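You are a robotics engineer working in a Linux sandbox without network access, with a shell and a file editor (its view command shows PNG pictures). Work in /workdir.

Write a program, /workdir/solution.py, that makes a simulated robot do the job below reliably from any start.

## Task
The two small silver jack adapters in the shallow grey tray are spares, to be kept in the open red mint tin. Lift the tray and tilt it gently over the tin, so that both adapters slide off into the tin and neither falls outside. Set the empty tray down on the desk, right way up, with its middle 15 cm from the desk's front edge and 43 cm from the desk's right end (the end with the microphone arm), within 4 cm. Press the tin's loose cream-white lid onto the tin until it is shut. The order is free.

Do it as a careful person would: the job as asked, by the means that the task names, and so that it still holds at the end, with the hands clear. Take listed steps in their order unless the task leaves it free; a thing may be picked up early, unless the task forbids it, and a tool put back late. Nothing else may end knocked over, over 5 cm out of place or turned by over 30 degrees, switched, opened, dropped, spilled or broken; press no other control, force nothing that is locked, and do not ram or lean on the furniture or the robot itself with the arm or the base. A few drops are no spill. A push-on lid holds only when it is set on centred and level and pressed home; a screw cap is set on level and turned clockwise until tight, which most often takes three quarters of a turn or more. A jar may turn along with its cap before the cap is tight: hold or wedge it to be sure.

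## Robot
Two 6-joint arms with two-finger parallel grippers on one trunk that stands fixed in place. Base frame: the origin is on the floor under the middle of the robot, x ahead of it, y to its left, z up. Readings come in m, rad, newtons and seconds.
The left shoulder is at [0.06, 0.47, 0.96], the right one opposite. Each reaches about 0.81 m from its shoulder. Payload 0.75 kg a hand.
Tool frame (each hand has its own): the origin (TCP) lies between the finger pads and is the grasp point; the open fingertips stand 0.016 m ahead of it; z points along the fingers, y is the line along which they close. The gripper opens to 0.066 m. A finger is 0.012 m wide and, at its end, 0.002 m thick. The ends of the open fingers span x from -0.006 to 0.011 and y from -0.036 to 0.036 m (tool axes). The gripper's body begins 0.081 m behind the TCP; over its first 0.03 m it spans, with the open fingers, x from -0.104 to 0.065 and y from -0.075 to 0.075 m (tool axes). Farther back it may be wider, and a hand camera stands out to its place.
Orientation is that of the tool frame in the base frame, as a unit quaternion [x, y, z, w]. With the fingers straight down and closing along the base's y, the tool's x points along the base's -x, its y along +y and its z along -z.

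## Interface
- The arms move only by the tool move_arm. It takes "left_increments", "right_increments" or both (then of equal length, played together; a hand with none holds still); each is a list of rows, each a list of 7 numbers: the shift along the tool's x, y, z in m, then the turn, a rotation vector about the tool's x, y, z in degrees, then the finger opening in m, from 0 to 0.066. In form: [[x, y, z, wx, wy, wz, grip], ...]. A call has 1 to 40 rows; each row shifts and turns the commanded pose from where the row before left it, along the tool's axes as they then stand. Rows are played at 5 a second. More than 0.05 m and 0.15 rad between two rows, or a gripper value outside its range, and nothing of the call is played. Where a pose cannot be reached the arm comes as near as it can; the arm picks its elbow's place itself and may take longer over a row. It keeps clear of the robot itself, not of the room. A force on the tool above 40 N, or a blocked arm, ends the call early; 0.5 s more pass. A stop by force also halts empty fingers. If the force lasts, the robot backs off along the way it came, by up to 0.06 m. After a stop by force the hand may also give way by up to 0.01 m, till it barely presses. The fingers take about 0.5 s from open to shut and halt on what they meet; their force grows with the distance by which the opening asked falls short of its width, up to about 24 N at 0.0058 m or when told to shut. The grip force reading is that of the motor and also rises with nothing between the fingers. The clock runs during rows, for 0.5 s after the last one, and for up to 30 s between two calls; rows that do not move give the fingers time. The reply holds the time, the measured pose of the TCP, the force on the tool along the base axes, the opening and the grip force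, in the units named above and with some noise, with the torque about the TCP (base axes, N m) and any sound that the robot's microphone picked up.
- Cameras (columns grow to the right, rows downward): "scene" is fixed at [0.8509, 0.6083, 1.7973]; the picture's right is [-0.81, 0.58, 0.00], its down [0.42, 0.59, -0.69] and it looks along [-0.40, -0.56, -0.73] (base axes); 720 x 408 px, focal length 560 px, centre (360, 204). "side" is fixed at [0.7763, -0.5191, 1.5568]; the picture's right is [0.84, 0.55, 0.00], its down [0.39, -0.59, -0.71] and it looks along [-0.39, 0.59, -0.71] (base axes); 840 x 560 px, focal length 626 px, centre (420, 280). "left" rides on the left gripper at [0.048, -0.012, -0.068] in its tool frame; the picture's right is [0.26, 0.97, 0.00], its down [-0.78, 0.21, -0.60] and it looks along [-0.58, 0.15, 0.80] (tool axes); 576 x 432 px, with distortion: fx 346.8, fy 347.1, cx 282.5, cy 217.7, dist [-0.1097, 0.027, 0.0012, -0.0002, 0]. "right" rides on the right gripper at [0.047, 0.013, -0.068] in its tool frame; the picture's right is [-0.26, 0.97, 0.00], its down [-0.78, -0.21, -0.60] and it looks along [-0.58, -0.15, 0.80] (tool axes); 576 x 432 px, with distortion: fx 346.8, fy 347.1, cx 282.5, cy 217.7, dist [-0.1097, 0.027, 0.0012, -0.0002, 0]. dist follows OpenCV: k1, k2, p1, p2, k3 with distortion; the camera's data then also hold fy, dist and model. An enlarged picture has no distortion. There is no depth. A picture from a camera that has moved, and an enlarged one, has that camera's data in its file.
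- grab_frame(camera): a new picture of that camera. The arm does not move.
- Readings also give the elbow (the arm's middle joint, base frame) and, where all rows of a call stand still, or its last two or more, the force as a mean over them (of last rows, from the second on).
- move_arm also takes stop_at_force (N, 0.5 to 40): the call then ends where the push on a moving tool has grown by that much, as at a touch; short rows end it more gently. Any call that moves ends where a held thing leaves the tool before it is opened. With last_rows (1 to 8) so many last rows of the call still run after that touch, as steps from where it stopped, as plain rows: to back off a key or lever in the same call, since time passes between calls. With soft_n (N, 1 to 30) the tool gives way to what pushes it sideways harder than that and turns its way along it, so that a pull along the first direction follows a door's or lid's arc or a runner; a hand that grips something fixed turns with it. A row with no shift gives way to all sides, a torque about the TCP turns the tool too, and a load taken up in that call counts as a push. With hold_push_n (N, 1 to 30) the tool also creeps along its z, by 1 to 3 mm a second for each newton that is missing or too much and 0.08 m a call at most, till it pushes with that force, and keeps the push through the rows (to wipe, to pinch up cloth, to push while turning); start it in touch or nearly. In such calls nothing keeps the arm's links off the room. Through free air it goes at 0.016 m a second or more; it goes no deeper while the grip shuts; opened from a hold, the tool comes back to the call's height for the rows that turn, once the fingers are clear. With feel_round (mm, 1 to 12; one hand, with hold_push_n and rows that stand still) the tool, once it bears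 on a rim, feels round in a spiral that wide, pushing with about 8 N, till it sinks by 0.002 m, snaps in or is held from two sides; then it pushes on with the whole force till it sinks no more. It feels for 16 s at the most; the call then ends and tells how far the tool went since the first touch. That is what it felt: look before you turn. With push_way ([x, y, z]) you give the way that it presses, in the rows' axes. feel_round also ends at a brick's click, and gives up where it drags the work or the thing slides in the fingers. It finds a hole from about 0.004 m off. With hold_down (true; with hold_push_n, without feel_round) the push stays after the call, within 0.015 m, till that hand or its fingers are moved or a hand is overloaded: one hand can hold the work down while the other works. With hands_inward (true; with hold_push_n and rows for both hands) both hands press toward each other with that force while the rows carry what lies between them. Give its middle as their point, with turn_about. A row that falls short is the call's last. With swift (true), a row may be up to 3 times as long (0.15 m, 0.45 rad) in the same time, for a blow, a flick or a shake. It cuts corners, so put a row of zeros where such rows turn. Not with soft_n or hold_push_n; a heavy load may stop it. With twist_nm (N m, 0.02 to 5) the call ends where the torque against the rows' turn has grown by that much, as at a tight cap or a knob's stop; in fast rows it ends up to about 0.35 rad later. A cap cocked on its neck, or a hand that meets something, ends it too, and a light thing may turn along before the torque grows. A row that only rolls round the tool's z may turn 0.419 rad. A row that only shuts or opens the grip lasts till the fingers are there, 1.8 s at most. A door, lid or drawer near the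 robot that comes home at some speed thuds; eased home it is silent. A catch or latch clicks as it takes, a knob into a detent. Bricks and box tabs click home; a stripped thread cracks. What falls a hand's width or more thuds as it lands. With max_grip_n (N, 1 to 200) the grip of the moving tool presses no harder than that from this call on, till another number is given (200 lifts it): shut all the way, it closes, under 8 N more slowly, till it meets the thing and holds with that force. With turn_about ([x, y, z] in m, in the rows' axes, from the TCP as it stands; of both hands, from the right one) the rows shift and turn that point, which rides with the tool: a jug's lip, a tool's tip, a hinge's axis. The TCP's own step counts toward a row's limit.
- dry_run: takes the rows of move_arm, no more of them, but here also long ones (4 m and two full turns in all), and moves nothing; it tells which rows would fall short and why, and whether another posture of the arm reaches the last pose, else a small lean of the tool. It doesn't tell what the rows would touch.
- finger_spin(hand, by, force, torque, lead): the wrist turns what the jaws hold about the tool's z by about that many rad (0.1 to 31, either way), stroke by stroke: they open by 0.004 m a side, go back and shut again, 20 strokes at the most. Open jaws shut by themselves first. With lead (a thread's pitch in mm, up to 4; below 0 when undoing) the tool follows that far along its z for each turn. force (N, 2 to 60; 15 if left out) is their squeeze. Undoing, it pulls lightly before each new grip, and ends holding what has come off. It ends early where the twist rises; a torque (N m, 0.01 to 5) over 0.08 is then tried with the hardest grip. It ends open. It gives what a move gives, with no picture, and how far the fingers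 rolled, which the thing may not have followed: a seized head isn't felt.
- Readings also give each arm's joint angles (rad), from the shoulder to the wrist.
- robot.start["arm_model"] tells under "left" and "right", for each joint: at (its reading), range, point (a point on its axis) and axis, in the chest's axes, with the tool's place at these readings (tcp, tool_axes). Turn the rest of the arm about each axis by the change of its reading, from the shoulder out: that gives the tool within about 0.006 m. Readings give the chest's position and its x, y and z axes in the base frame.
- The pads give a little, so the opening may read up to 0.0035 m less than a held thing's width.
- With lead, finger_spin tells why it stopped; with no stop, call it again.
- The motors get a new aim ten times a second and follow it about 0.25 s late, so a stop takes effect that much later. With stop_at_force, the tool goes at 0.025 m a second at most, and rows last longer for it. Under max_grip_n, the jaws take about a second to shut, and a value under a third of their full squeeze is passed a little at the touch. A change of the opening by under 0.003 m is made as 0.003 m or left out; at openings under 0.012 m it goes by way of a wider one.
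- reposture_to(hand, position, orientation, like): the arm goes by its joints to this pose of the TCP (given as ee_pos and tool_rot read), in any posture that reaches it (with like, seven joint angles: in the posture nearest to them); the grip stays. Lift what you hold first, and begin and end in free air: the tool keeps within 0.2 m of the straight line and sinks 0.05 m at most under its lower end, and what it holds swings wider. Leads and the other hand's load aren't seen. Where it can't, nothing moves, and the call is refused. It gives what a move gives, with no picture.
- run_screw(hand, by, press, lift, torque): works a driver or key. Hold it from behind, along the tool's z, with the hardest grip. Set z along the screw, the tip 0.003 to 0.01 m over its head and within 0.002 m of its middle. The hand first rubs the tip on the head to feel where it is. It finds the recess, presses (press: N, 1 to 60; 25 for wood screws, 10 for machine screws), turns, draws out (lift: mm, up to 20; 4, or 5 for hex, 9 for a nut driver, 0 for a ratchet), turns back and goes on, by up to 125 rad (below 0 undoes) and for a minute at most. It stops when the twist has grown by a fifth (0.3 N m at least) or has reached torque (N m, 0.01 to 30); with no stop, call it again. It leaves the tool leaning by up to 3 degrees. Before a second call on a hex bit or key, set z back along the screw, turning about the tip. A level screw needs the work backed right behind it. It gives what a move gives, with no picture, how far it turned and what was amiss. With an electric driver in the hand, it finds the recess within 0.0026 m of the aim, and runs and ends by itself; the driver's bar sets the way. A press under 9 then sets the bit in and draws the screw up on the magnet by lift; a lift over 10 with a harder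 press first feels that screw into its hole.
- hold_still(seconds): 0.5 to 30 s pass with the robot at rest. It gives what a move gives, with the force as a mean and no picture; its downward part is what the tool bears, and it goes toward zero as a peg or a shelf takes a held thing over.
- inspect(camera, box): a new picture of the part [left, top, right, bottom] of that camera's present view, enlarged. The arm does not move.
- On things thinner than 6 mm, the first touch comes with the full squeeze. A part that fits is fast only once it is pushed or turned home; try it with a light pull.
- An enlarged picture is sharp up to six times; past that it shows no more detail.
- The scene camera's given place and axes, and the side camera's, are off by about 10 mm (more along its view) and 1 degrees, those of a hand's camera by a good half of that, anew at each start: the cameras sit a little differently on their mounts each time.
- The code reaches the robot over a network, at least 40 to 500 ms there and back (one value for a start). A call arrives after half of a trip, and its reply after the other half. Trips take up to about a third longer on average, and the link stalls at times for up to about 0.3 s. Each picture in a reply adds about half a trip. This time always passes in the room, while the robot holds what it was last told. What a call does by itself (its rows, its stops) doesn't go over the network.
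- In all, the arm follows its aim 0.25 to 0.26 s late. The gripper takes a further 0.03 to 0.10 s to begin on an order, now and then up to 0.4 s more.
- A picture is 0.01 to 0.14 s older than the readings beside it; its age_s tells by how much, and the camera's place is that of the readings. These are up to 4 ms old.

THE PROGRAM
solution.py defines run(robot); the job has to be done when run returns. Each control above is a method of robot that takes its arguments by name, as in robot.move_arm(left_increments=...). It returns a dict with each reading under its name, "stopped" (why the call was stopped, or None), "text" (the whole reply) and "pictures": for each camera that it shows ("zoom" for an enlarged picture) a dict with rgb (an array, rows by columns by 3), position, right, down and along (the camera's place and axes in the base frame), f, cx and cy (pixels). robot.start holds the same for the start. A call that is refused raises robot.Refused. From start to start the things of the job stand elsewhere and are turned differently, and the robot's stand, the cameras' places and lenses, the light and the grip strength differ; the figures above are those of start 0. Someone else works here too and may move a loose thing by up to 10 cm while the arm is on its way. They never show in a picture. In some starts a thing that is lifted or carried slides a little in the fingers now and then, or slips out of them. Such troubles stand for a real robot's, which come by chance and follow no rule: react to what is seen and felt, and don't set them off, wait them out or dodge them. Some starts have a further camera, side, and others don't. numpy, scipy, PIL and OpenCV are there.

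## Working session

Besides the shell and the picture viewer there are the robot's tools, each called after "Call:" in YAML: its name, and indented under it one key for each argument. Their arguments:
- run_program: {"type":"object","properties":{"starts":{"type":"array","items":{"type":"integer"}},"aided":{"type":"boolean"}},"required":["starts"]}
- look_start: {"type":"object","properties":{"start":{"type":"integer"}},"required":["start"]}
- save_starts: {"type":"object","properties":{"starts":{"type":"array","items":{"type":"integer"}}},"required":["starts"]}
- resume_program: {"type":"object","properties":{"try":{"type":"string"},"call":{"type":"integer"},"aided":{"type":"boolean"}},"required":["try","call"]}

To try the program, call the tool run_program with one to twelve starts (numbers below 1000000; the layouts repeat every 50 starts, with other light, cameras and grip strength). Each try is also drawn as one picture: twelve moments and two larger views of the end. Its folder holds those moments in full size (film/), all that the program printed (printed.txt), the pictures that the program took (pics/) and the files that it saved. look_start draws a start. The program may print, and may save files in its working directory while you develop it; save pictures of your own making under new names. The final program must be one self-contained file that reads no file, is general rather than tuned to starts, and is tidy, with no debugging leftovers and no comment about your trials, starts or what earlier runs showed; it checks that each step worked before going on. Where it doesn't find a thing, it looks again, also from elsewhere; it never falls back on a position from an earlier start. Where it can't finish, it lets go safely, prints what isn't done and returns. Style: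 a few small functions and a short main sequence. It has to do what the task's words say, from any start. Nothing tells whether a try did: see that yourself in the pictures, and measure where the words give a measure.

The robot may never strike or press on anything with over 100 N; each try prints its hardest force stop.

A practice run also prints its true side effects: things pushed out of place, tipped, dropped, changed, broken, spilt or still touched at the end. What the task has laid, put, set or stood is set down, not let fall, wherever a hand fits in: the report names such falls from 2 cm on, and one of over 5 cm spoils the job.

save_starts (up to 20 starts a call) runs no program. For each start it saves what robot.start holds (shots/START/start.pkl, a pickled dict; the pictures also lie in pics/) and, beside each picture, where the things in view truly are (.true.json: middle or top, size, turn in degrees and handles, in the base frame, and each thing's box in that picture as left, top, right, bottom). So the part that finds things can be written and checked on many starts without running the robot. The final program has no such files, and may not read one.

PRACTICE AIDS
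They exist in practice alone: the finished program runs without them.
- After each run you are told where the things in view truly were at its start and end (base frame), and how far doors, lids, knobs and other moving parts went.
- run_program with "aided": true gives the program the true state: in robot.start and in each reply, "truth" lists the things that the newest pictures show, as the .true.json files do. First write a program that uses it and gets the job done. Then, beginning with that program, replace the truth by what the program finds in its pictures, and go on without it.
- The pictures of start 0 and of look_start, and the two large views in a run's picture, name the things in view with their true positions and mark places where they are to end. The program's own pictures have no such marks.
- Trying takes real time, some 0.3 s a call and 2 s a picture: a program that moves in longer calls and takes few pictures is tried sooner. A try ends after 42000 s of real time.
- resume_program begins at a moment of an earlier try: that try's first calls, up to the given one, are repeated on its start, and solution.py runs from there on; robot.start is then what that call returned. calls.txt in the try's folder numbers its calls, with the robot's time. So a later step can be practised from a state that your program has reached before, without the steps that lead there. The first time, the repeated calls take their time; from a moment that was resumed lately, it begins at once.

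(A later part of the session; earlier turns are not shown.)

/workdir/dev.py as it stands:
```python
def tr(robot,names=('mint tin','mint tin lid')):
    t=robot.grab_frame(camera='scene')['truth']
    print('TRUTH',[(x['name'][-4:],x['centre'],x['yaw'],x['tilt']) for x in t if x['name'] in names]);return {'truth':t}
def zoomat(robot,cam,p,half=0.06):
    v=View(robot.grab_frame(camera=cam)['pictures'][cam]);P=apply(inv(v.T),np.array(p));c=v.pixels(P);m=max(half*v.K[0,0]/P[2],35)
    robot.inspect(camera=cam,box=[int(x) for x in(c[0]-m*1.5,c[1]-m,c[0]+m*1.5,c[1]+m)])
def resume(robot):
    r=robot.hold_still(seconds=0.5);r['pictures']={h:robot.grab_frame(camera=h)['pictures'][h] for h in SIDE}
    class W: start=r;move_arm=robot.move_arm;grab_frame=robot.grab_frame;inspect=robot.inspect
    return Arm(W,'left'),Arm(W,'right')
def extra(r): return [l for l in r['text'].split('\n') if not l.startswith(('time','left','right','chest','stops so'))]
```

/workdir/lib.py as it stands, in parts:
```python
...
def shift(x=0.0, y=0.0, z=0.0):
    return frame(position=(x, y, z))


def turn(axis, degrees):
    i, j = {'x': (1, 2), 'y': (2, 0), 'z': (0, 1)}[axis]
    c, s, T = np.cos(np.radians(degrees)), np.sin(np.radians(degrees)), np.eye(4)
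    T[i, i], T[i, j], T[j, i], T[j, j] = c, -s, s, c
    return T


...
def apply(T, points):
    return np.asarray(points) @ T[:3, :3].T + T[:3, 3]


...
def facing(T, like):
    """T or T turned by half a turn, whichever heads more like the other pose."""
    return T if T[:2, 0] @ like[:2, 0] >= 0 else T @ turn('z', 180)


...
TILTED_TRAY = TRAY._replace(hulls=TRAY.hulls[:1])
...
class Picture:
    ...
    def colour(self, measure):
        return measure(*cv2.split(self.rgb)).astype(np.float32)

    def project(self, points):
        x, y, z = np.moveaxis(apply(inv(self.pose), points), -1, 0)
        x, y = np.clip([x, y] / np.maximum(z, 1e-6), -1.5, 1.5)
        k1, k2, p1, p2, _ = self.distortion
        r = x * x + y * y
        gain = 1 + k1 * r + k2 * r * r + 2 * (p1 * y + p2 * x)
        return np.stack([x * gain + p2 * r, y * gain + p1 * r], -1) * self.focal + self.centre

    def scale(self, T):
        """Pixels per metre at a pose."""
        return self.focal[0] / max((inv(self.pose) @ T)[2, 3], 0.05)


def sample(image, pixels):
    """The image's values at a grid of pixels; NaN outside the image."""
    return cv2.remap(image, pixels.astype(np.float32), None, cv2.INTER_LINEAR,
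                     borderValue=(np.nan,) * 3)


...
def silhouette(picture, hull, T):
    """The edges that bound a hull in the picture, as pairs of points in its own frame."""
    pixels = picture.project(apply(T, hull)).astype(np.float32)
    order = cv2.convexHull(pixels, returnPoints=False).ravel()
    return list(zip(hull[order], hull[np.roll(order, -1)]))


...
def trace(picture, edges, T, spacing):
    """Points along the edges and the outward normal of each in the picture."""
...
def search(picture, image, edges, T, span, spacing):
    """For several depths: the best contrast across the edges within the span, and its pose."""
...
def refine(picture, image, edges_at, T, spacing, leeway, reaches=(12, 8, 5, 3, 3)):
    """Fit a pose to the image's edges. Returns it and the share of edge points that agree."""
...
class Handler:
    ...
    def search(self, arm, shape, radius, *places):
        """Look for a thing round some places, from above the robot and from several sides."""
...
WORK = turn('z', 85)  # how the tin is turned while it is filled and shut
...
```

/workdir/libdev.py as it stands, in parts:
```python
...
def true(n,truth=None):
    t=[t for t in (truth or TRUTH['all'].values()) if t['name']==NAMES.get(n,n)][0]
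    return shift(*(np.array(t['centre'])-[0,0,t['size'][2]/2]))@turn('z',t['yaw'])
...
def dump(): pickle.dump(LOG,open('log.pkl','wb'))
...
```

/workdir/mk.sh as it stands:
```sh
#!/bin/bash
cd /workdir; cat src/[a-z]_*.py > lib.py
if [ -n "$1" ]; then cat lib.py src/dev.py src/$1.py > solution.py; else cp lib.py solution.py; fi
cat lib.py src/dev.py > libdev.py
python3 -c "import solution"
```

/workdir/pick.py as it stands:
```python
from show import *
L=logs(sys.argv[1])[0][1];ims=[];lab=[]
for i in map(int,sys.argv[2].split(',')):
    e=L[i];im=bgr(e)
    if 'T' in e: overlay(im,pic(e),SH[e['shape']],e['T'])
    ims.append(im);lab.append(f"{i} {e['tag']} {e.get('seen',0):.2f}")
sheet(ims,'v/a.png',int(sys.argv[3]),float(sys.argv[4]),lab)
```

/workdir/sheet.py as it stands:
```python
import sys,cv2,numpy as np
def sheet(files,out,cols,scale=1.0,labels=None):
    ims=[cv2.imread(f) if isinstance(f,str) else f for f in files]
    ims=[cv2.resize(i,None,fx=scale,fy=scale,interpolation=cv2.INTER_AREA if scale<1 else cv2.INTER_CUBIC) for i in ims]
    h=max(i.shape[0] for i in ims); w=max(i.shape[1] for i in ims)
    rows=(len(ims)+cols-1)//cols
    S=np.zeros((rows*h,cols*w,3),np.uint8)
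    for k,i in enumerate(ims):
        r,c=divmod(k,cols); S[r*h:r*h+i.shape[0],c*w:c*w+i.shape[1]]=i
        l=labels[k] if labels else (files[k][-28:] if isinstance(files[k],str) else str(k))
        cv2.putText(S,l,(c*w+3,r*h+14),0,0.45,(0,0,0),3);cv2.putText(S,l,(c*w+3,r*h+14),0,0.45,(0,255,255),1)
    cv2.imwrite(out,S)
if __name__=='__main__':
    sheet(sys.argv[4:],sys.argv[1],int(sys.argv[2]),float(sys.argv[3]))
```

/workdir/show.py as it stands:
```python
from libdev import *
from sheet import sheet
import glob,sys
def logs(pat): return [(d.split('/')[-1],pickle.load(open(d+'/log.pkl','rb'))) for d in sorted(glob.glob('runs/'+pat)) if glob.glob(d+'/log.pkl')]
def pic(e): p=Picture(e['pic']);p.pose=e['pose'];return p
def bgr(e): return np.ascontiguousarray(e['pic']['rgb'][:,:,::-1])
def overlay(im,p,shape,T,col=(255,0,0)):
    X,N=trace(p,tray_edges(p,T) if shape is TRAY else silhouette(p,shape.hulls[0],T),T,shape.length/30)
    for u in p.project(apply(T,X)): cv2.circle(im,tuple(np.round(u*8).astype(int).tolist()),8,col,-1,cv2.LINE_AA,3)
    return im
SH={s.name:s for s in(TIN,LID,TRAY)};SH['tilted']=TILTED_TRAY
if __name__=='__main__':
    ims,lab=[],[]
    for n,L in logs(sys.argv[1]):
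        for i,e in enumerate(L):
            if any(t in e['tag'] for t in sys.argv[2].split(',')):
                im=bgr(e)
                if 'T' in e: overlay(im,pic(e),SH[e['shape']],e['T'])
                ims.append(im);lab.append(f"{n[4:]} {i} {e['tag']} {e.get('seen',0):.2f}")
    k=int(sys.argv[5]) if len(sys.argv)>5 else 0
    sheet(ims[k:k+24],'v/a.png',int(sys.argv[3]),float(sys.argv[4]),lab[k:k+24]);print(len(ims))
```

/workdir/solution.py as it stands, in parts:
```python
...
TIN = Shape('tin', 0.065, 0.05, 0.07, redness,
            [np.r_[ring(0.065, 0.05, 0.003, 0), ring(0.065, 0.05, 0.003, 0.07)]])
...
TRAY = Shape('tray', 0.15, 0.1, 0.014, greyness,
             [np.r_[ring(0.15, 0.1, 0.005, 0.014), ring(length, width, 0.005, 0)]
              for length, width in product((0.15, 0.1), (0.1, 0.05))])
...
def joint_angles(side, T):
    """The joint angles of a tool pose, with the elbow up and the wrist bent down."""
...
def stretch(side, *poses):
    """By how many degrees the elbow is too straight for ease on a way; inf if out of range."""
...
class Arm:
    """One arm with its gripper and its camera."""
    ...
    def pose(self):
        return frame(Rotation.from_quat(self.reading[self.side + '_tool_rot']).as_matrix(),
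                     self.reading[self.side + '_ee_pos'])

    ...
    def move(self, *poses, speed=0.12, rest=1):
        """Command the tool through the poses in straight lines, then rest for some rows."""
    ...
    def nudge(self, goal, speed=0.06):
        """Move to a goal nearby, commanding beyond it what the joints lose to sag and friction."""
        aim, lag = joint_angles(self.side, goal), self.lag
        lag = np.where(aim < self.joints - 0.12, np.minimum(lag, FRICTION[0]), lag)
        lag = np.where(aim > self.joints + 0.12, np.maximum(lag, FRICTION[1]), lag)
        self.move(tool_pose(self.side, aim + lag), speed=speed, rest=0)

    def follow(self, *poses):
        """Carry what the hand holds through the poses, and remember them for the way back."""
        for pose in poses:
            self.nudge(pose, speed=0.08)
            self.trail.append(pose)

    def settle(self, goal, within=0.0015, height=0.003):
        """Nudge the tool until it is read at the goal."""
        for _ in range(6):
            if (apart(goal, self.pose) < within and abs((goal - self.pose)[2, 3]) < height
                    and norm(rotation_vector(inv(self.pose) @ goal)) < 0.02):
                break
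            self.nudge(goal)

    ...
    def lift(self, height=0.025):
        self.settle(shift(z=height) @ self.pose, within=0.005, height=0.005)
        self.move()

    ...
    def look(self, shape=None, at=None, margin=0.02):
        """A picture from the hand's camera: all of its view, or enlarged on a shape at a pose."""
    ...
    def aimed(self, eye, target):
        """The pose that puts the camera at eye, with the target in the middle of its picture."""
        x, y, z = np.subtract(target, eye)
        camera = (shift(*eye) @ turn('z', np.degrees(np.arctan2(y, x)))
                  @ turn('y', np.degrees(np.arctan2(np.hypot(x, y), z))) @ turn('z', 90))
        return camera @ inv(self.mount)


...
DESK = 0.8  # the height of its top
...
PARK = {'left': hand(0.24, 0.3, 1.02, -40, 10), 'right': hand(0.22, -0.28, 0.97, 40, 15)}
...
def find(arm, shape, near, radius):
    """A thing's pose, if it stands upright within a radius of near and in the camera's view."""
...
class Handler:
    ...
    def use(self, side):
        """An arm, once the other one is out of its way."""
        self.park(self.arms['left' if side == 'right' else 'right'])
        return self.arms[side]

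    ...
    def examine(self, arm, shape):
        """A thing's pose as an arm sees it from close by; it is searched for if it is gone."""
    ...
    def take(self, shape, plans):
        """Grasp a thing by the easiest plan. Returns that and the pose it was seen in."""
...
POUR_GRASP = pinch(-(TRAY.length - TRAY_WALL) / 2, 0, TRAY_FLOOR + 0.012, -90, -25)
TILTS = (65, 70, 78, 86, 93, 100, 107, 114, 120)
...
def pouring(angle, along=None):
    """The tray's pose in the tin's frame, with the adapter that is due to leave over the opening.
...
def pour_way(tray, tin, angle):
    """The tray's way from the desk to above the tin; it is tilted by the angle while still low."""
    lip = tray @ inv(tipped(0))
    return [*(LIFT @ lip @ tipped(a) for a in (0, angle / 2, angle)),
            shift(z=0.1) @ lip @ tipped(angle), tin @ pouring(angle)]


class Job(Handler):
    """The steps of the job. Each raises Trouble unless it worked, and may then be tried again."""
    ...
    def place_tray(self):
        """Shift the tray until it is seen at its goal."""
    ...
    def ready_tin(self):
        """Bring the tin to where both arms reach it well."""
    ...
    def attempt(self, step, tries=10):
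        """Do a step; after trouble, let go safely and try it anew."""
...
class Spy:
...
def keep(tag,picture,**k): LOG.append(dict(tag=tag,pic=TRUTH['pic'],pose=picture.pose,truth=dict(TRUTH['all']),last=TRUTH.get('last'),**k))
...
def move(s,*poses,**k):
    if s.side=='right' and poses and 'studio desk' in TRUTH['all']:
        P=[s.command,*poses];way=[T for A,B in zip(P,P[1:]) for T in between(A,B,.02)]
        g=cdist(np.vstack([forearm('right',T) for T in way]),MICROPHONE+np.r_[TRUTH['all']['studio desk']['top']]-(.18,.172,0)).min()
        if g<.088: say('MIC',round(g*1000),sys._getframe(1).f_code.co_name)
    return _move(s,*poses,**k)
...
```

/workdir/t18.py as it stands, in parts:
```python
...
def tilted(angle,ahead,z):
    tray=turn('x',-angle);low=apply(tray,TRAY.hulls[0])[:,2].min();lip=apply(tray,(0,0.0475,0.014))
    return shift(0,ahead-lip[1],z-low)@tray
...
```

```bash
cd /workdir; awk '$1>=66 && $1<=290' runs/036_start39/trace.txt | cut -c1-140 | head -70
```

```text
68 #15 measure_desk tray 0.78 393,-208,811/-1,-3,65 G -11,-8,11 E 8,35,11/4
70 #17 marks 13,-6
70 DESK 274,-648,800/0,0,3 tray rel 146,432,0/0,0,62 true 145,427
74 #18 examine tin 0.96 394,31,791/-0,1,-95 G -2,5,-9 E 2,-1,-9/-2
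76 #19 take tin 0.84 391,31,795/0,0,85 G -3,-1,5 E -1,-1,-5/-2
80 grip left 0.0489
80 took tin left lean 20 to 430,-0,800/0,0,85
92 touch left 0,-2,-3 5
98 #20 examine tin 0.95 432,-2,791/0,1,-94 G -4,4,-9 E 2,-2,-9/-2
102 #21 examine tray 0.77 391,-225,807/-3,-2,66 G -14,-8,7 E 5,18,7/5
104 #22 take tray 0.51 388,-238,793/-3,-3,65 G -3,-13,-13 E 3,5,-7/4
114 touch right 1,1,-8 4
115 grip right 0.0022
115 took tray right lean 25 to 476,-5,947/-65,0,86
118 #23 tilt_tray tin 0.92 428,-9,794/0,0,-94 G -4,8,-6 E -2,-8,-6/-2
128 #24 tilt_tray tin 0.89 428,-9,795/-0,-0,86 G -0,0,1 E -2,-8,-5/-2
129 POUR 65 64 tin 430,-1 lip -25,-20 gap 17 ad ['-40,-24,98', '-12,-31,103']
130 #25 tilt_tray tilted 0.61 486,-50,915/-57,-1,81 G 17,-28,-26 E 5,-22,-16/0
133 #26 tilt_tray tin 0.89 428,-9,795/-0,-0,86 G 0,-0,0 E -2,-8,-5/-2
134 POUR 70 78 tin 430,-1 lip -1,-13 gap 37 ad ['-17,-19,116', '11,-22,123']
135 #27 tilt_tray tilted 0.68 475,-45,927/-77,2,84 G 8,-22,-14 E 8,-41,-29/-1
138 #28 tilt_tray tin 0.67 428,-9,795/-0,-0,86 G -0,-1,-1 E -2,-8,-5/-2
139 POUR 78 80 tin 430,-1 lip 22,1 gap 43 ad ['5,-5,122', '33,-7,129']
140 #29 tilt_tray tilted 0.68 460,-21,931/-78,0,86 G 0,1,-2 E 8,-40,-32/-1
143 #30 tilt_tray tin 0.66 428,-10,794/-0,-0,86 G 0,-0,-0 E -2,-9,-6/-2
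144 POUR 86 89 tin 430,-1 lip 21,-2 gap 42 ad ['5,-7,119', '34,-8,127']
145 #31 tilt_tray tilted 0.62 458,-28,922/-89,0,86 G 4,-8,-8 E 10,-48,-40/-2
145 SOUND heard: thud
148 #32 tilt_tray tin 0.68 428,-10,794/-0,0,86 G -0,-1,-0 E -2,-9,-6/-2
149 POUR 93 93 tin 430,-1 lip 28,4 gap 49 ad ['12,-1,126', '58,79,4']
150 #33 tilt_tray tilted 0.62 446,-58,926/-95,0,86 G -3,-38,-2 E 8,-85,-43/-2
153 #34 tilt_tray tin 0.68 428,-11,793/-0,0,86 G 0,-1,-1 E -2,-10,-7/-2
154 POUR 100 99 tin 430,-1 lip 66,4 gap 52 ad ['49,-1,129', '58,79,4']
155 #35 tilt_tray tilted 0.63 450,-37,914/-100,1,87 G 8,-16,-16 E 15,-102,-60/-1
158 #36 tilt_tray tin 0.68 428,-12,790/1,-3,85 G 0,-1,-4 E -1,-13,-10/-3
159 POUR 107 107 tin 430,-1 lip 89,9 gap 67 ad ['73,7,146', '58,79,4']
160 #37 tilt_tray tilted 0.49 457,-36,924/-86,1,86 G 17,-14,-3 E 33,-125,-63/-1
160 SOUND heard: thud
163 #38 tilt_tray tin 0.11 429,-21,778/2,-2,86 G 0,-9,-11 E -0,-22,-22/-2
178 touch right -1,1,-0 2
186 #39 measure_desk tray 0.78 396,-204,812/-1,-3,65 G -13,-9,12 E 8,35,12/4
188 #41 marks None
188 DESK 273,-647,800/0,0,3 tray rel 150,434,0/0,0,62 true 148,431
192 #42 examine tin 0.94 433,-2,791/0,1,-94 G -3,3,-9 E 2,-1,-9/-2
196 #43 examine tray 0.77 394,-221,807/-3,-2,66 G -14,-8,7 E 5,17,7/5
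198 #44 take tray 0.53 395,-238,780/-3,-3,65 G 1,-17,-26 E 7,1,-20/4
209 touch right 0,1,-8 9
210 grip right 0.0022
210 took tray right lean 25 to 476,-5,947/-65,0,86
213 #45 tilt_tray tin 0.92 428,-9,794/-0,-0,86 G -2,5,-6 E -2,-8,-6/-2
222 #46 tilt_tray tin 0.89 428,-9,795/-0,-0,86 G 0,0,0 E -2,-8,-5/-2
223 POUR 65 64 tin 430,-1 lip -14,-18 gap 13 ad ['70,13,4', '58,79,4']
224 #47 tilt_tray tilted 0.55 479,-24,926/-58,-2,82 G 7,-12,-16 E -2,-6,-1/1
227 #48 tilt_tray tin 0.88 428,-8,796/-0,-1,86 G -0,1,1 E -2,-8,-4/-2
228 POUR 70 77 tin 430,-1 lip -6,-20 gap 22 ad ['70,13,4', '58,79,4']
229 #49 tilt_tray tilted 0.72 470,-18,938/-78,2,84 G 3,-4,-1 E -4,-9,-2/-1
232 #50 tilt_tray tin 0.71 428,-9,795/-1,-0,86 G 0,-1,-0 E -2,-8,-5/-2
233 POUR 78 78 tin 430,-1 lip -3,-11 gap 19 ad ['70,13,4', '58,79,4']
234 #51 tilt_tray tilted 0.77 463,-17,933/-77,-2,87 G 3,-4,-2 E -2,-11,-4/-0
237 #52 tilt_tray tin 0.66 428,-10,794/-0,0,86 G 0,-1,-1 E -2,-8,-6/-2
238 POUR 86 88 tin 430,-1 lip 3,-13 gap 18 ad ['70,13,4', '58,79,4']
239 #53 tilt_tray tilted 0.75 458,-14,931/-87,0,87 G 3,-4,-0 E -1,-14,-7/-0
242 #54 tilt_tray tin 0.67 428,-10,794/-1,0,86 G 0,0,-0 E -2,-9,-6/-2
243 POUR 93 94 tin 430,-1 lip 5,-11 gap 15 ad ['70,13,4', '58,79,4']
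244 #55 tilt_tray tilted 0.82 451,-12,928/-94,1,86 G 2,0,-0 E -1,-15,-7/-1
247 #56 tilt_tray tin 0.66 428,-10,794/-0,0,86 G 0,-0,-0 E -2,-9,-6/-2
248 POUR 100 101 tin 430,-1 lip 5,-11 gap 16 ad ['70,13,4', '58,79,4']
249 #57 tilt_tray tilted 0.88 445,-9,929/-101,-0,87 G 2,3,-0 E -1,-13,-9/0
252 #58 tilt_tray tin 0.62 428,-10,794/-0,-0,86 G 0,-0,-0 E -2,-9,-6/-2
253 POUR 107 107 tin 430,-1 lip 3,-9 gap 15 ad ['70,13,4', '58,79,4']
```

```bash
cd /workdir; awk '$1>=66' runs/036_start25/trace.txt | grep -v tilt_tray | cut -c1-130 | head -64; grep -h MIC runs/036*/trace.txt
```

```text
66 #15 measure_desk tray 0.75 480,-302,796/-3,3,62 G -1,-2,-4 E 13,-19,-4/2
68 #17 marks 14,-6
68 DESK 367,-736,800/0,0,2 tray rel 128,430,0/0,0,60 true 126,438
71 #18 examine tin 0.98 599,19,788/4,-3,-105 G -2,-4,-12 E -1,9,-12/6
74 #19 examine tin 0.96 602,21,792/-4,3,75 G -5,-10,-8 E 2,11,-8/6
76 #20 take tin 0.53 598,20,790/-5,3,75 G -5,-1,-3 E -3,10,-11/6
80 grip right 0.0498
80 took tin right lean 50 to 430,-10,800/0,0,85
94 touch right 0,1,2 3
102 #21 examine tin 0.89 445,-43,809/-4,1,68 G -21,27,9 E -0,-23,9/-2
106 #22 examine tin 0.92 447,-11,791/-4,3,76 G 2,-5,-9 E 2,9,-10/6
108 #23 take tin 0.71 448,-19,791/-4,4,75 G 1,-7,1 E 3,2,-9/5
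112 grip right 0.0491
112 took tin right lean 20 to 430,-10,800/0,0,85
126 touch right 0,3,-1 4
134 #24 examine tin 0.95 432,-32,808/-4,2,79 G -22,29,8 E 0,-22,8/-2
138 #25 examine tray 0.70 468,-276,794/-3,3,66 G -3,-4,-6 E 2,6,-6/6
140 #26 take tray 0.34 459,-286,789/-3,3,66 G -8,-10,-5 E -7,-3,-11/6
153 touch right 2,2,-14 10
154 grip right 0.0022
154 took tray right lean 25 to 475,-41,947/-65,0,79
168 POUR 65 60 tin 430,-8 lip -44,-13 gap 21 ad ['-48,-19,101', '-21,-27,109']
173 POUR 70 70 tin 430,-8 lip -4,-13 gap 19 ad ['-13,-20,98', '14,-25,105']
179 POUR 78 80 tin 430,-8 lip 3,-4 gap 33 ad ['-6,-9,111', '22,-13,119']
187 POUR 86 86 tin 430,-8 lip -12,-12 gap 15 ad ['-20,-17,93', '8,-19,101']
192 POUR 93 93 tin 430,-9 lip -8,-11 gap 10 ad ['-16,-15,87', '-4,18,8']
197 POUR 100 100 tin 430,-9 lip -10,-11 gap 12 ad ['-18,-15,90', '-4,18,8']
202 POUR 107 107 tin 430,-9 lip -2,-10 gap 17 ad ['-10,-14,96', '-4,18,8']
207 POUR 114 114 tin 429,-5 lip 3,-11 gap 15 ad ['6,-8,8', '-6,14,8']
212 POUR 120 120 tin 429,-5 lip -5,-13 gap 7 ad ['6,-8,8', '-6,14,8']
230 touch right 1,1,0 9
237 #46 measure_desk tray 0.75 491,-302,800/-3,2,59 G -6,-5,-0 E 17,-16,-0/2
239 #48 marks None
239 DESK 371,-737,800/0,0,2 tray rel 136,430,0/0,0,57 true 134,434
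239 ==== STEP pour True [('tin', '429,-5,800', 82), ('lid', '500,100,800', -90)]
239 ==== STEP place_tray True [('tin', '429,-5,800', 82), ('lid', '500,100,800', -90)]
243 #49 examine tin 0.94 431,-29,807/-3,2,79 G -16,21,7 E 1,-22,7/-3
249 #50 look_into_tin tin 0.91 436,-9,780/-6,1,87 G 5,20,-20 E 3,-3,-20/5
250 #51 rings 7
255 #52 examine lid 0.93 503,81,806/-3,2,87 G -8,4,6 E 3,-19,6/-3
257 #53 take lid 0.76 506,90,798/-4,1,89 G 3,9,-8 E 6,-10,-2/-1
270 touch left 2,-1,-0 6
271 grip left 0.052
271 took lid left lean 30 to 431,-29,895/0,0,79
274 #54 set_lid lid 0.82 506,90,820/-4,0,87 G 0,-1,-1 E 2,-10,-1/-1
278 #55 set_lid lid 0.66 431,-31,898/0,-1,79 G -1,-1,-1 E -2,-17,0/-1
279 #56 set_lid tin 0.35 442,-35,768/-2,-0,82 G 11,-6,-32 E 12,-30,-32/-0
284 move TROUBLE the left arm stopped: stopped in row 2 (left hand): the force on the tool passed its limit at 40 N (the readings 
298 touch left 1,-1,0 6
306 #57 examine tin 0.95 433,-34,808/3,-2,-100 G -19,25,8 E 0,-23,8/-3
309 #58 examine lid 0.91 510,78,807/-3,2,86 G -8,3,7 E 3,-18,7/-3
311 #59 take lid 0.71 513,88,798/-4,1,88 G 3,9,-9 E 6,-9,-2/-1
320 touch left 1,-0,-0 5
321 grip left 0.052
321 took lid left lean 30 to 433,-34,895/0,0,80
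324 #60 set_lid lid 0.86 516,86,821/-4,0,86 G -0,-2,-1 E 2,-11,-1/-1
328 #61 set_lid lid 0.65 432,-36,900/-0,-1,80 G -1,-2,-0 E -1,-17,1/-1
329 #62 set_lid tin 0.42 446,-40,769/-3,-4,84 G 13,-6,-31 E 13,-33,-32/1
334 move TROUBLE the left arm stopped: stopped in row 2 (left hand): the force on the tool passed its limit at 40 N (the readings 
346 touch left 1,-0,1 7
354 #63 examine tin 0.97 435,-41,808/3,-2,-98 G -19,23,8 E 1,-23,8/-3
357 #64 examine lid 0.92 517,77,807/-3,2,85 G -8,4,7 E 3,-19,7/-3
359 #65 take lid 0.72 521,86,798/-4,1,87 G 3,9,-9 E 6,-10,-2/-1
368 touch left 1,-1,-0 5
181 MIC 81 measure_desk
```

```bash
cd /workdir; python3 pick.py 036_start39 25,27,29,31,33,47,49,55 4 0.56; cp v/a.png v/b.png; python3 pick.py 036_start25 55,56,62 3 0.7; grep -h -E "(set_lid|shut_tin) tin" runs/03[3-6]*/trace.txt | awk '{print $5,$8,$10}' | head -80 | tr '\n' '|'
```

```text
0.47 -15,-40,5 -0,-3,-0/1|0.34 -1,1,-4 -1,-4,-4/-1|0.34 -1,0,0 -1,-4,-3/-1|0.38 -0,0,-0 -1,-4,-4/-1|0.33 -4,-5,-5 -2,-6,0/3|0.28 -0,-0,1 -2,-6,1/2|0.31 -2,-8,-2 -1,-7,4/3|0.26 1,0,2 0,-7,6/3|0.33 -4,-5,-4 -2,-7,0/4|0.28 0,-0,1 -2,-7,1/4|0.31 -6,-3,-4 -2,-6,0/3|0.29 0,0,0 -2,-6,1/3|0.36 -11,-0,-2 -3,-4,-8/1|0.32 1,1,-0 -2,-4,-8/1|0.31 -3,2,-8 -1,3,-7/-5|0.33 1,0,1 -0,4,-5/-6|0.31 -1,-0,-1 -1,4,-6/-7|0.37 -3,-1,-2 -0,-4,-4/-0|0.35 -0,-0,1 -1,-4,-3/-2|0.37 -1,0,-0 -2,-4,-4/-3|0.36 -0,-0,0 -2,-4,-3/-3|0.34 -4,-3,-1 -2,-7,1/4|0.30 0,0,0 -2,-6,1/3|0.30 0,0,0 -2,-6,1/3|0.51 -4,-1,-1 1,-5,-5/0|0.46 0,0,0 1,-5,-4/0|0.47 -0,-0,-0 1,-5,-5/0|0.42 -7,0,-0 1,-5,-6/1|0.43 -1,0,1 0,-5,-6/2|0.38 1,0,0 1,-5,-6/2|0.51 -15,-1,-3 -6,-1,-12/-3|0.45 1,-1,2 -4,-1,-10/-2|0.45 0,1,-1 -4,-0,-11/-2|0.33 -4,-5,-0 -2,-7,2/3|0.27 1,1,0 -1,-6,2/3|0.29 -0,-0,-0 -1,-6,2/2|0.40 0,1,24 -2,-6,-0/3|0.38 0,0,12 -1,-7,-4/3|0.37 1,-1,11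 0,-8,-3/4|0.37 -1,3,14 1,-6,0/3|0.37 -1,2,15 -0,-6,0/2|0.24 -1,3,26 -1,-6,4/1|0.23 -2,3,12 -1,-6,-1/2|0.22 -1,2,15 -1,-7,-1/1|0.22 -1,2,14 -1,-7,-1/1|0.19 -1,1,14 -2,-6,-2/1|0.41 -7,2,-1 1,-4,-7/1|0.44 -1,-2,1 1,-5,-6/1|0.40 -4,1,-2 -1,4,-6/-4|0.35 0,0,0 -1,4,-6/-5|0.35 -1,0,-3 1,-1,-4/-2|0.31 0,-0,0 1,-1,-4/-1|0.30 -4,-3,-1 -2,-6,1/4|0.29 0,-0,1 -2,-6,1/3|0.41 -3,1,-2 1,-4,-5/0|0.45 -0,-2,1 1,-5,-4/1|0.39 0,1,0 1,-4,-4/1|0.39 0,1,-0 1,-4,-4/1|0.41 -1,-1,0 1,-4,-4/0|0.35 11,-6,-32 12,-30,-32/-0|0.42 13,-6,-31 13,-33,-32/1|0.33 13,-1,-29 14,-26,-30/-0|0.41 12,-15,-32 13,-39,-32/-1|0.41 13,-11,-33 14,-36,-33/-0|0.38 12,-12,-29 13,-34,-29/-2|0.48 -3,-1,-2 -0,-2,-5/-1|0.42 0,0,0 0,-2,-5/-1|
```

View /workdir/v/b.png

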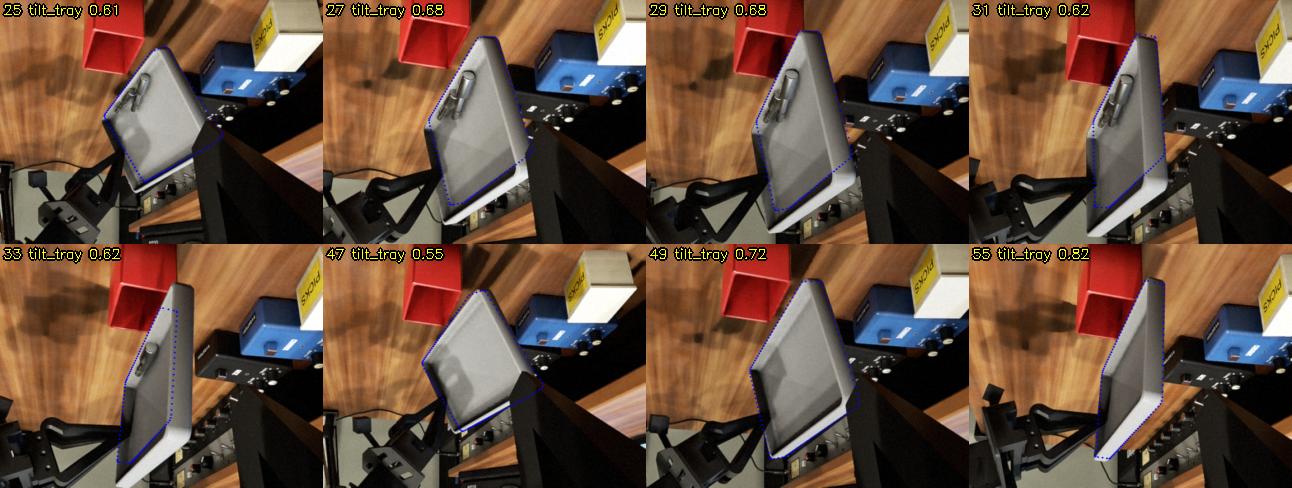

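View /workdir/v/a.png

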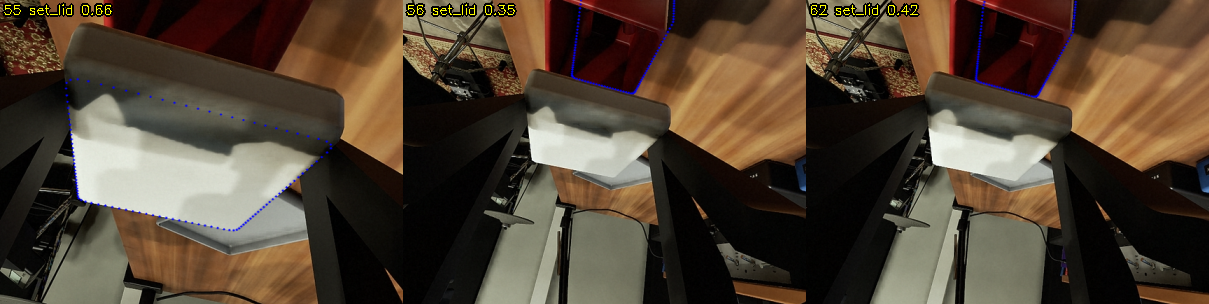

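```bash
cd /workdir; nproc; cat > t41.py <<'E'
# cache candidates for tilted-tray fits
from show import *
from multiprocessing import Pool
cv2.setNumThreads(1)
def cands(picture,shape,guess,span,turns,axis,sway=.08):
    image,spacing=picture.colour(shape.colour),shape.length/12;hull=shape.hulls[0]
    leeway=(0.03,0.03,0.03,sway,sway,sway)
    starts=[s for T in (guess@turn(axis,a) for a in turns) for s in search(picture,image,silhouette(picture,hull,T),T,span,spacing)]
    return [refine(picture,image,lambda T:silhouette(picture,hull,T),T,spacing/4,leeway) for _,T in sorted(starts,key=lambda s:-s[0])[:4+3*len(turns[:4])]]
C=[]
for n,L in logs('0[2-9]*'):
    if n<'028': continue
    for i,e in enumerate(L):
        if e.get('shape')=='tilted' and L[i-1]['seen']>.4:
            tr=e['truth']['badge blank tray'];tin=facing(true('tin',e['truth'].values()),WORK);Ts=facing(L[i-1]['T'],WORK)
            c=apply(inv(tin),tr['centre']);ref=Ts@shift(*c)@turn('x',-tr['tilt'])@shift(z=-.007)
            if tr['tilt']>50: C.append((n[1:3]+n[9:]+' %d'%i,dict(pic=e['pic'],pose=e['pose']),ref,e['guess'],e['span'],e['T'],Ts))
def job(k):
    name,e,ref,guess,span,T,Ts=C[k];p=pic(e);rng=np.random.default_rng(k);out=[]
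    for g,s in ((guess,span),(shift(*rng.normal(0,.012,3))@ref@turn('x',rng.uniform(-12,4)),.03)):
        out.append((g,cands(p,TILTED_TRAY,g,s,(-10,0,10,20),'x')))
    return out
if __name__=='__main__':
    with Pool() as P: R=P.map(job,range(len(C)))
    pickle.dump((C,R),open('v/tilted.pkl','wb'));print(len(C))
E
time OMP_NUM_THREADS=1 OPENBLAS_NUM_THREADS=1 python3 t41.py
```

```text
2
175
real	0m46.749s
user	1m27.667s
sys	0m2.245s
```

```bash
cd /workdir; cat > t42.py <<'E'
from show import *
C,R=pickle.load(open('v/tilted.pkl','rb'))
LIP=(0,.0475,.014)
def feats(p,im,shape,T):
    pts,nr=trace(p,silhouette(p,shape.hulls[0],T),T,shape.length/48);px=p.project(apply(T,pts));s=p.scale(T)
    d=np.r_[-.003,-.0015,.0015,.003,.005,.007,.009,.012,.015]*s
    return sample(im,px[:,None]+d[:,None]*nr[:,None])
F=[]
for (name,e,ref,*_,Ts),r in zip(C,R):
    p=pic(e);im=p.colour(greyness)
    for k,(g,cs) in enumerate(r):
        err=[apply(inv(Ts),apply(T,LIP))-apply(inv(Ts),apply(ref,LIP)) for T,q in cs]
        F.append((name,k,np.array(err)*1000,np.array([q for T,q in cs]),[feats(p,im,TILTED_TRAY,T) for T,q in cs],np.array([norm((T-g)[:3,3]) for T,q in cs])))
pickle.dump(F,open('v/tf.pkl','wb'))
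E
python3 t42.py; cat > t43.py <<'E'
import pickle,sys,numpy as np,warnings;warnings.simplefilter('ignore')
F=pickle.load(open(sys.argv[1],'rb'))
def ev(label,f,v=False):
    E=[];bad=[]
    for name,k,err,q,fe,d in F:
        s=np.array([f(a,b,c) for a,b,c in zip(q,fe,d)]);i=s.argmax();n=np.linalg.norm(err,axis=1)
        E.append(n[i])
        if n[i]>12: bad.append((name,k,int(n[i]),int(n.min())))
    E=np.array(E);print(label,len(E),'med %.1f p90 %.1f >8: %d >12: %d >20: %d'%(np.median(E),np.percentile(E,90),(E>8).sum(),(E>12).sum(),(E>20).sum()),bad if v else '')
def con(fe,n,c,lo=None): return np.clip(np.nan_to_num(fe[:,1]-np.nanmax(fe[:,2:n],1)),-c if lo is None else lo,c).mean()/c
ev('q',lambda q,fe,d:q,1)
for n in (3,5,7,9):
    for c in (.15,.3):
        ev(f'q+con {n} {c}',lambda q,fe,d:q+con(fe,n,c))
        ev(f'  q+2con {n} {c}',lambda q,fe,d:q+2*con(fe,n,c))
ev('best',lambda q,fe,d:q+con(fe,7,.3),1)
E
python3 t43.py v/tf.pkl
```

```text
q 350 med 4.0 p90 14.3 >8: 85 >12: 40 >20: 28 [('2820 41', 1, 24, 14), ('330 31', 0, 21, 9), ('330 31', 1, 24, 2), ('330 33', 0, 23, 8), ('3318 30', 0, 18, 2), ('3318 30', 1, 18, 5), ('3318 32', 0, 15, 1), ('3318 32', 1, 15, 2), ('3338 35', 0, 22, 9), ('340 28', 1, 28, 5), ('3418 25', 1, 31, 9), ('3518 25', 0, 32, 5), ('3518 25', 1, 32, 4), ('3518 27', 0, 25, 17), ('3538 35', 0, 18, 16), ('3538 35', 1, 16, 12), ('3539 27', 0, 19, 3), ('3539 27', 1, 26, 2), ('3618 25', 0, 33, 4), ('3618 25', 1, 33, 3), ('3618 27', 0, 25, 7), ('3618 29', 0, 32, 6), ('3618 29', 1, 32, 7), ('3618 31', 0, 32, 6), ('3620 33', 0, 12, 4), ('3620 35', 0, 23, 9), ('3620 35', 1, 20, 8), ('3620 37', 0, 14, 14), ('3620 37', 1, 14, 13), ('3620 39', 0, 14, 7), ('3620 39', 1, 14, 6), ('3625 31', 0, 23, 5), ('3639 27', 0, 41, 2), ('3639 27', 1, 41, 3), ('3639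 29', 0, 41, 18), ('3639 31', 0, 53, 26), ('3639 33', 0, 86, 18), ('3639 35', 0, 108, 64), ('3639 37', 0, 121, 72), ('3639 49', 1, 41, 1)]
q+con 3 0.15 350 med 4.0 p90 16.7 >8: 87 >12: 44 >20: 31 
  q+2con 3 0.15 350 med 4.0 p90 19.3 >8: 90 >12: 49 >20: 35 
q+con 3 0.3 350 med 4.0 p90 12.7 >8: 84 >12: 37 >20: 27 
  q+2con 3 0.3 350 med 4.0 p90 14.1 >8: 85 >12: 39 >20: 28 
q+con 5 0.15 350 med 3.9 p90 10.6 >8: 72 >12: 31 >20: 21 
  q+2con 5 0.15 350 med 3.9 p90 10.5 >8: 72 >12: 30 >20: 19 
q+con 5 0.3 350 med 3.9 p90 10.5 >8: 73 >12: 28 >20: 19 
  q+2con 5 0.3 350 med 3.9 p90 10.5 >8: 72 >12: 28 >20: 19 
q+con 7 0.15 350 med 3.9 p90 10.3 >8: 69 >12: 23 >20: 11 
  q+2con 7 0.15 350 med 3.9 p90 10.3 >8: 69 >12: 24 >20: 12 
q+con 7 0.3 350 med 3.9 p90 10.4 >8: 71 >12: 25 >20: 15 
  q+2con 7 0.3 350 med 3.9 p90 10.3 >8: 71 >12: 24 >20: 13 
q+con 9 0.15 350 med 3.9 p90 10.3 >8: 70 >12: 23 >20: 12 
  q+2con 9 0.15 350 med 3.9 p90 10.3 >8: 70 >12: 24 >20: 12 
q+con 9 0.3 350 med 3.9 p90 10.4 >8: 72 >12: 24 >20: 13 
  q+2con 9 0.3 350 med 3.9 p90 10.3 >8: 70 >12: 24 >20: 12 
best 350 med 3.9 p90 10.4 >8: 71 >12: 25 >20: 15 [('2820 41', 1, 24, 14), ('330 31', 1, 33, 2), ('330 33', 0, 23, 8), ('3338 35', 0, 22, 9), ('3338 35', 1, 21, 6), ('3418 25', 1, 31, 9), ('3518 27', 0, 25, 17), ('3538 35', 0, 19, 16), ('3538 35', 1, 16, 12), ('3618 27', 0, 25, 7), ('3618 29', 0, 35, 6), ('3620 33', 0, 12, 4), ('3620 35', 0, 23, 9), ('3620 35', 1, 20, 8), ('3620 37', 0, 14, 14), ('3620 37', 1, 14, 13), ('3620 39', 0, 14, 7), ('3620 39', 1, 14, 6), ('3639 25', 0, 12, 6), ('3639 29', 0, 18, 18), ('3639 31', 0, 38, 26), ('3639 33', 0, 34, 18), ('3639 35', 0, 74, 64), ('3639 37', 0, 121, 72), ('3639 47', 1, 12, 5)]
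```

```bash
cd /workdir; cat > t44.py <<'E'
from show import *
C,R=pickle.load(open('v/tilted.pkl','rb'));ims=[];lab=[]
for name,e,ref,guess,span,T,Ts in C:
    if name in sys.argv[1].split(','):
        im=bgr(e);p=pic(e);overlay(im,p,TILTED_TRAY,ref,(0,255,0));overlay(im,p,TILTED_TRAY,T,(255,0,255));ims.append(im);lab.append(name)
sheet(ims,'v/a.png',3,.8,lab)
E
python3 t44.py "330 33,3338 35,3418 25,3518 27,3538 35,3618 29,3620 35,3620 37,2820 41"
```

```text
(no output)
```

View /workdir/v/a.png

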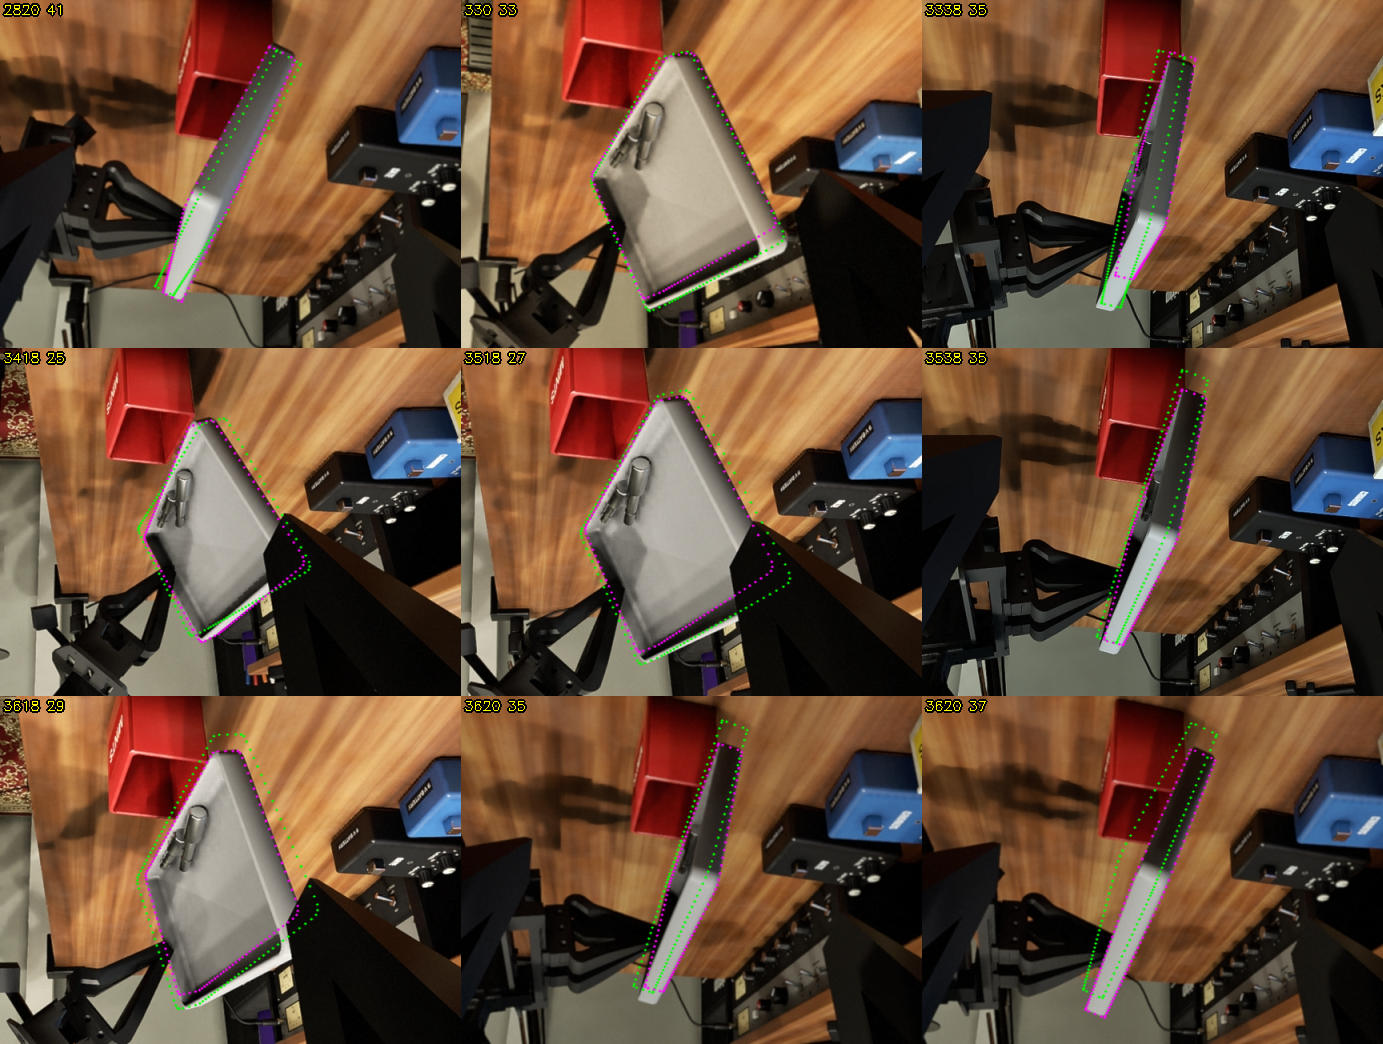

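```bash
cd /workdir; cat > src/exp12.py <<'E'
VIEWS={'B':((.19,.2,.21),(0,-.02,.15)),'C':((.11,.26,.19),(0,-.02,.15)),'D':((.24,.15,.24),(0,-.03,.16))}
def tilt_tray(self,home,along):
    eye,arm=self.arms['left'],self.arms['right']
    place,grasp=facing(self.at['tin'],WORK),POUR_GRASP;p0=place
    go=lambda v:eye.move(eye.aimed(apply(p0,VIEWS[v][0]),apply(p0,VIEWS[v][1])),rest=2)
    tins={}
    for v in VIEWS: go(v);tins[v]=find(eye,TIN,p0,.05)
    place=shift(z=home[2,3]-DESK+.01)@facing(self.right_tin,WORK)
    arm.lift()
    arm.follow(*(T@grasp for T in pour_way(home,place,TILTS[0])[1:]))
    for k,angle in enumerate(TILTS):
        goal=place@pouring(angle,along)@grasp
        arm.nudge(goal,speed=.05 if angle<80 else .025);arm.settle(goal,within=.003);arm.move(rest=2)
        for v in list(VIEWS)[::1 if k%2 else -1]:
            if angle in (70,93,114) and v!='B': continue
            go(v)
            pt=eye.look(TIN,tins[v],.03);e1=dict(pic=TRUTH['pic'],pose=pt.pose)
            guess=tins[v]@inv(place)@arm.pose@inv(grasp)
            pr=eye.look(TILTED_TRAY,guess,.03)
            keep('view',pr,view=v,angle=angle,tinpic=e1,tin=tins[v],guess=guess,tool=arm.pose,place=place,along=along)
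        t=TRUTH['all']['badge blank tray'];tin=facing(true('tin'),WORK)
        tray=shift(*apply(inv(tin),t['centre']))@turn('x',-t['tilt'])@shift(z=-.007)
        say('TRUE',angle,show(tray),'err',mm(apply(tray,(0,.0475,.014))-apply(pouring(angle,along),(0,.0475,.014))),'kin',mm(np.array(t['centre'])-apply(arm.pose@inv(POUR_GRASP),(0,0,.007))),t['yaw'],[mm(apply(inv(tin),x['centre'])) for x in TRUTH['last'] if x['name']=='jack adapter'])
        place=shift(*(arm.pose-place@tray@grasp)[:3,3])@place
        grasp=inv(place@tray)@arm.pose
OUT=open('trace.txt','w')
def say(*a): print(TRUTH.get('call'),*a,file=OUT,flush=True)
def mm(v): return ','.join('%.0f'%(x*1000) for x in v)
def show(T): return mm(T[:3,3])+'/'+','.join('%.0f'%a for a in Rotation.from_matrix(T[:3,:3]).as_euler('xyz',degrees=True))
def run(robot):
    job=Job(Spy(robot))
    def pour():
        job.place_tray();job.ready_tin();left=job.at['tin']
        job.examine(job.use('right'),TIN);job.right_tin=job.at['tin'];job.at['tin']=left
        say('TINS',show(left),show(job.right_tin),show(true('tin')))
        _,tray=job.take(TRAY,job.pour_plans);tilt_tray(job,tray,job.along)
    try: job.attempt(job.survey) and job.attempt(pour,3)
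    finally: dump()
E
./mk.sh exp12; python3 - <<'E'
from solution import *
class R: Refused=Exception
r=R();r.start=pickle.load(open('shots/0/start.pkl','rb'));a=Arm(r,'left')
for v,(e,t) in VIEWS.items():
    for x,y in ((.4,.06),(.43,0),(.43,-.1),(.47,0)):
        p=shift(x,y,DESK)@WORK;T=a.aimed(apply(p,e),apply(p,t));print(v,x,y,T[:3,3].round(2),joint_angles('left',T).round(),stretch('left',PARK['left'],T))
E
rm -f trace.txt
```

```text
B 0.4 0.06 [0.27 0.21 0.99] [-54. -25. 137.  12.  26.  -2.] 0
B 0.43 0 [0.3  0.15 0.99] [-56. -11. 126.  16.  25.  -7.] 0
B 0.43 -0.1 [0.3  0.05 0.99] [-65.   4. 108.  25.  30. -22.] 0
B 0.47 0 [0.34 0.15 0.99] [-50.  -7. 121.   6.  24.   6.] 0
C 0.4 0.06 [0.22 0.16 0.98] [-82. -13. 132.  55.  45. -76.] 0
C 0.43 0 [0.25 0.1  0.98] [-78.  -1. 120.  54.  43. -72.] 0
C 0.43 -0.1 [ 0.25 -0.    0.98] [-81.  16.  97.  50.  49. -67.] 0
C 0.47 0 [0.29 0.1  0.98] [-71.   1. 117.  53.  39. -66.] 0
D 0.4 0.06 [0.31 0.24 1.02] [-33. -23. 130. -24.  41.  54.] 0
D 0.43 0 [0.34 0.18 1.02] [-40. -12. 119. -19.  37.  45.] 0
D 0.43 -0.1 [0.34 0.08 1.02] [-52.   2. 105.  -7.  36.  25.] 0
D 0.47 0 [0.38 0.18 1.02] [-35.  -6. 113. -23.  39.  52.] 0
```

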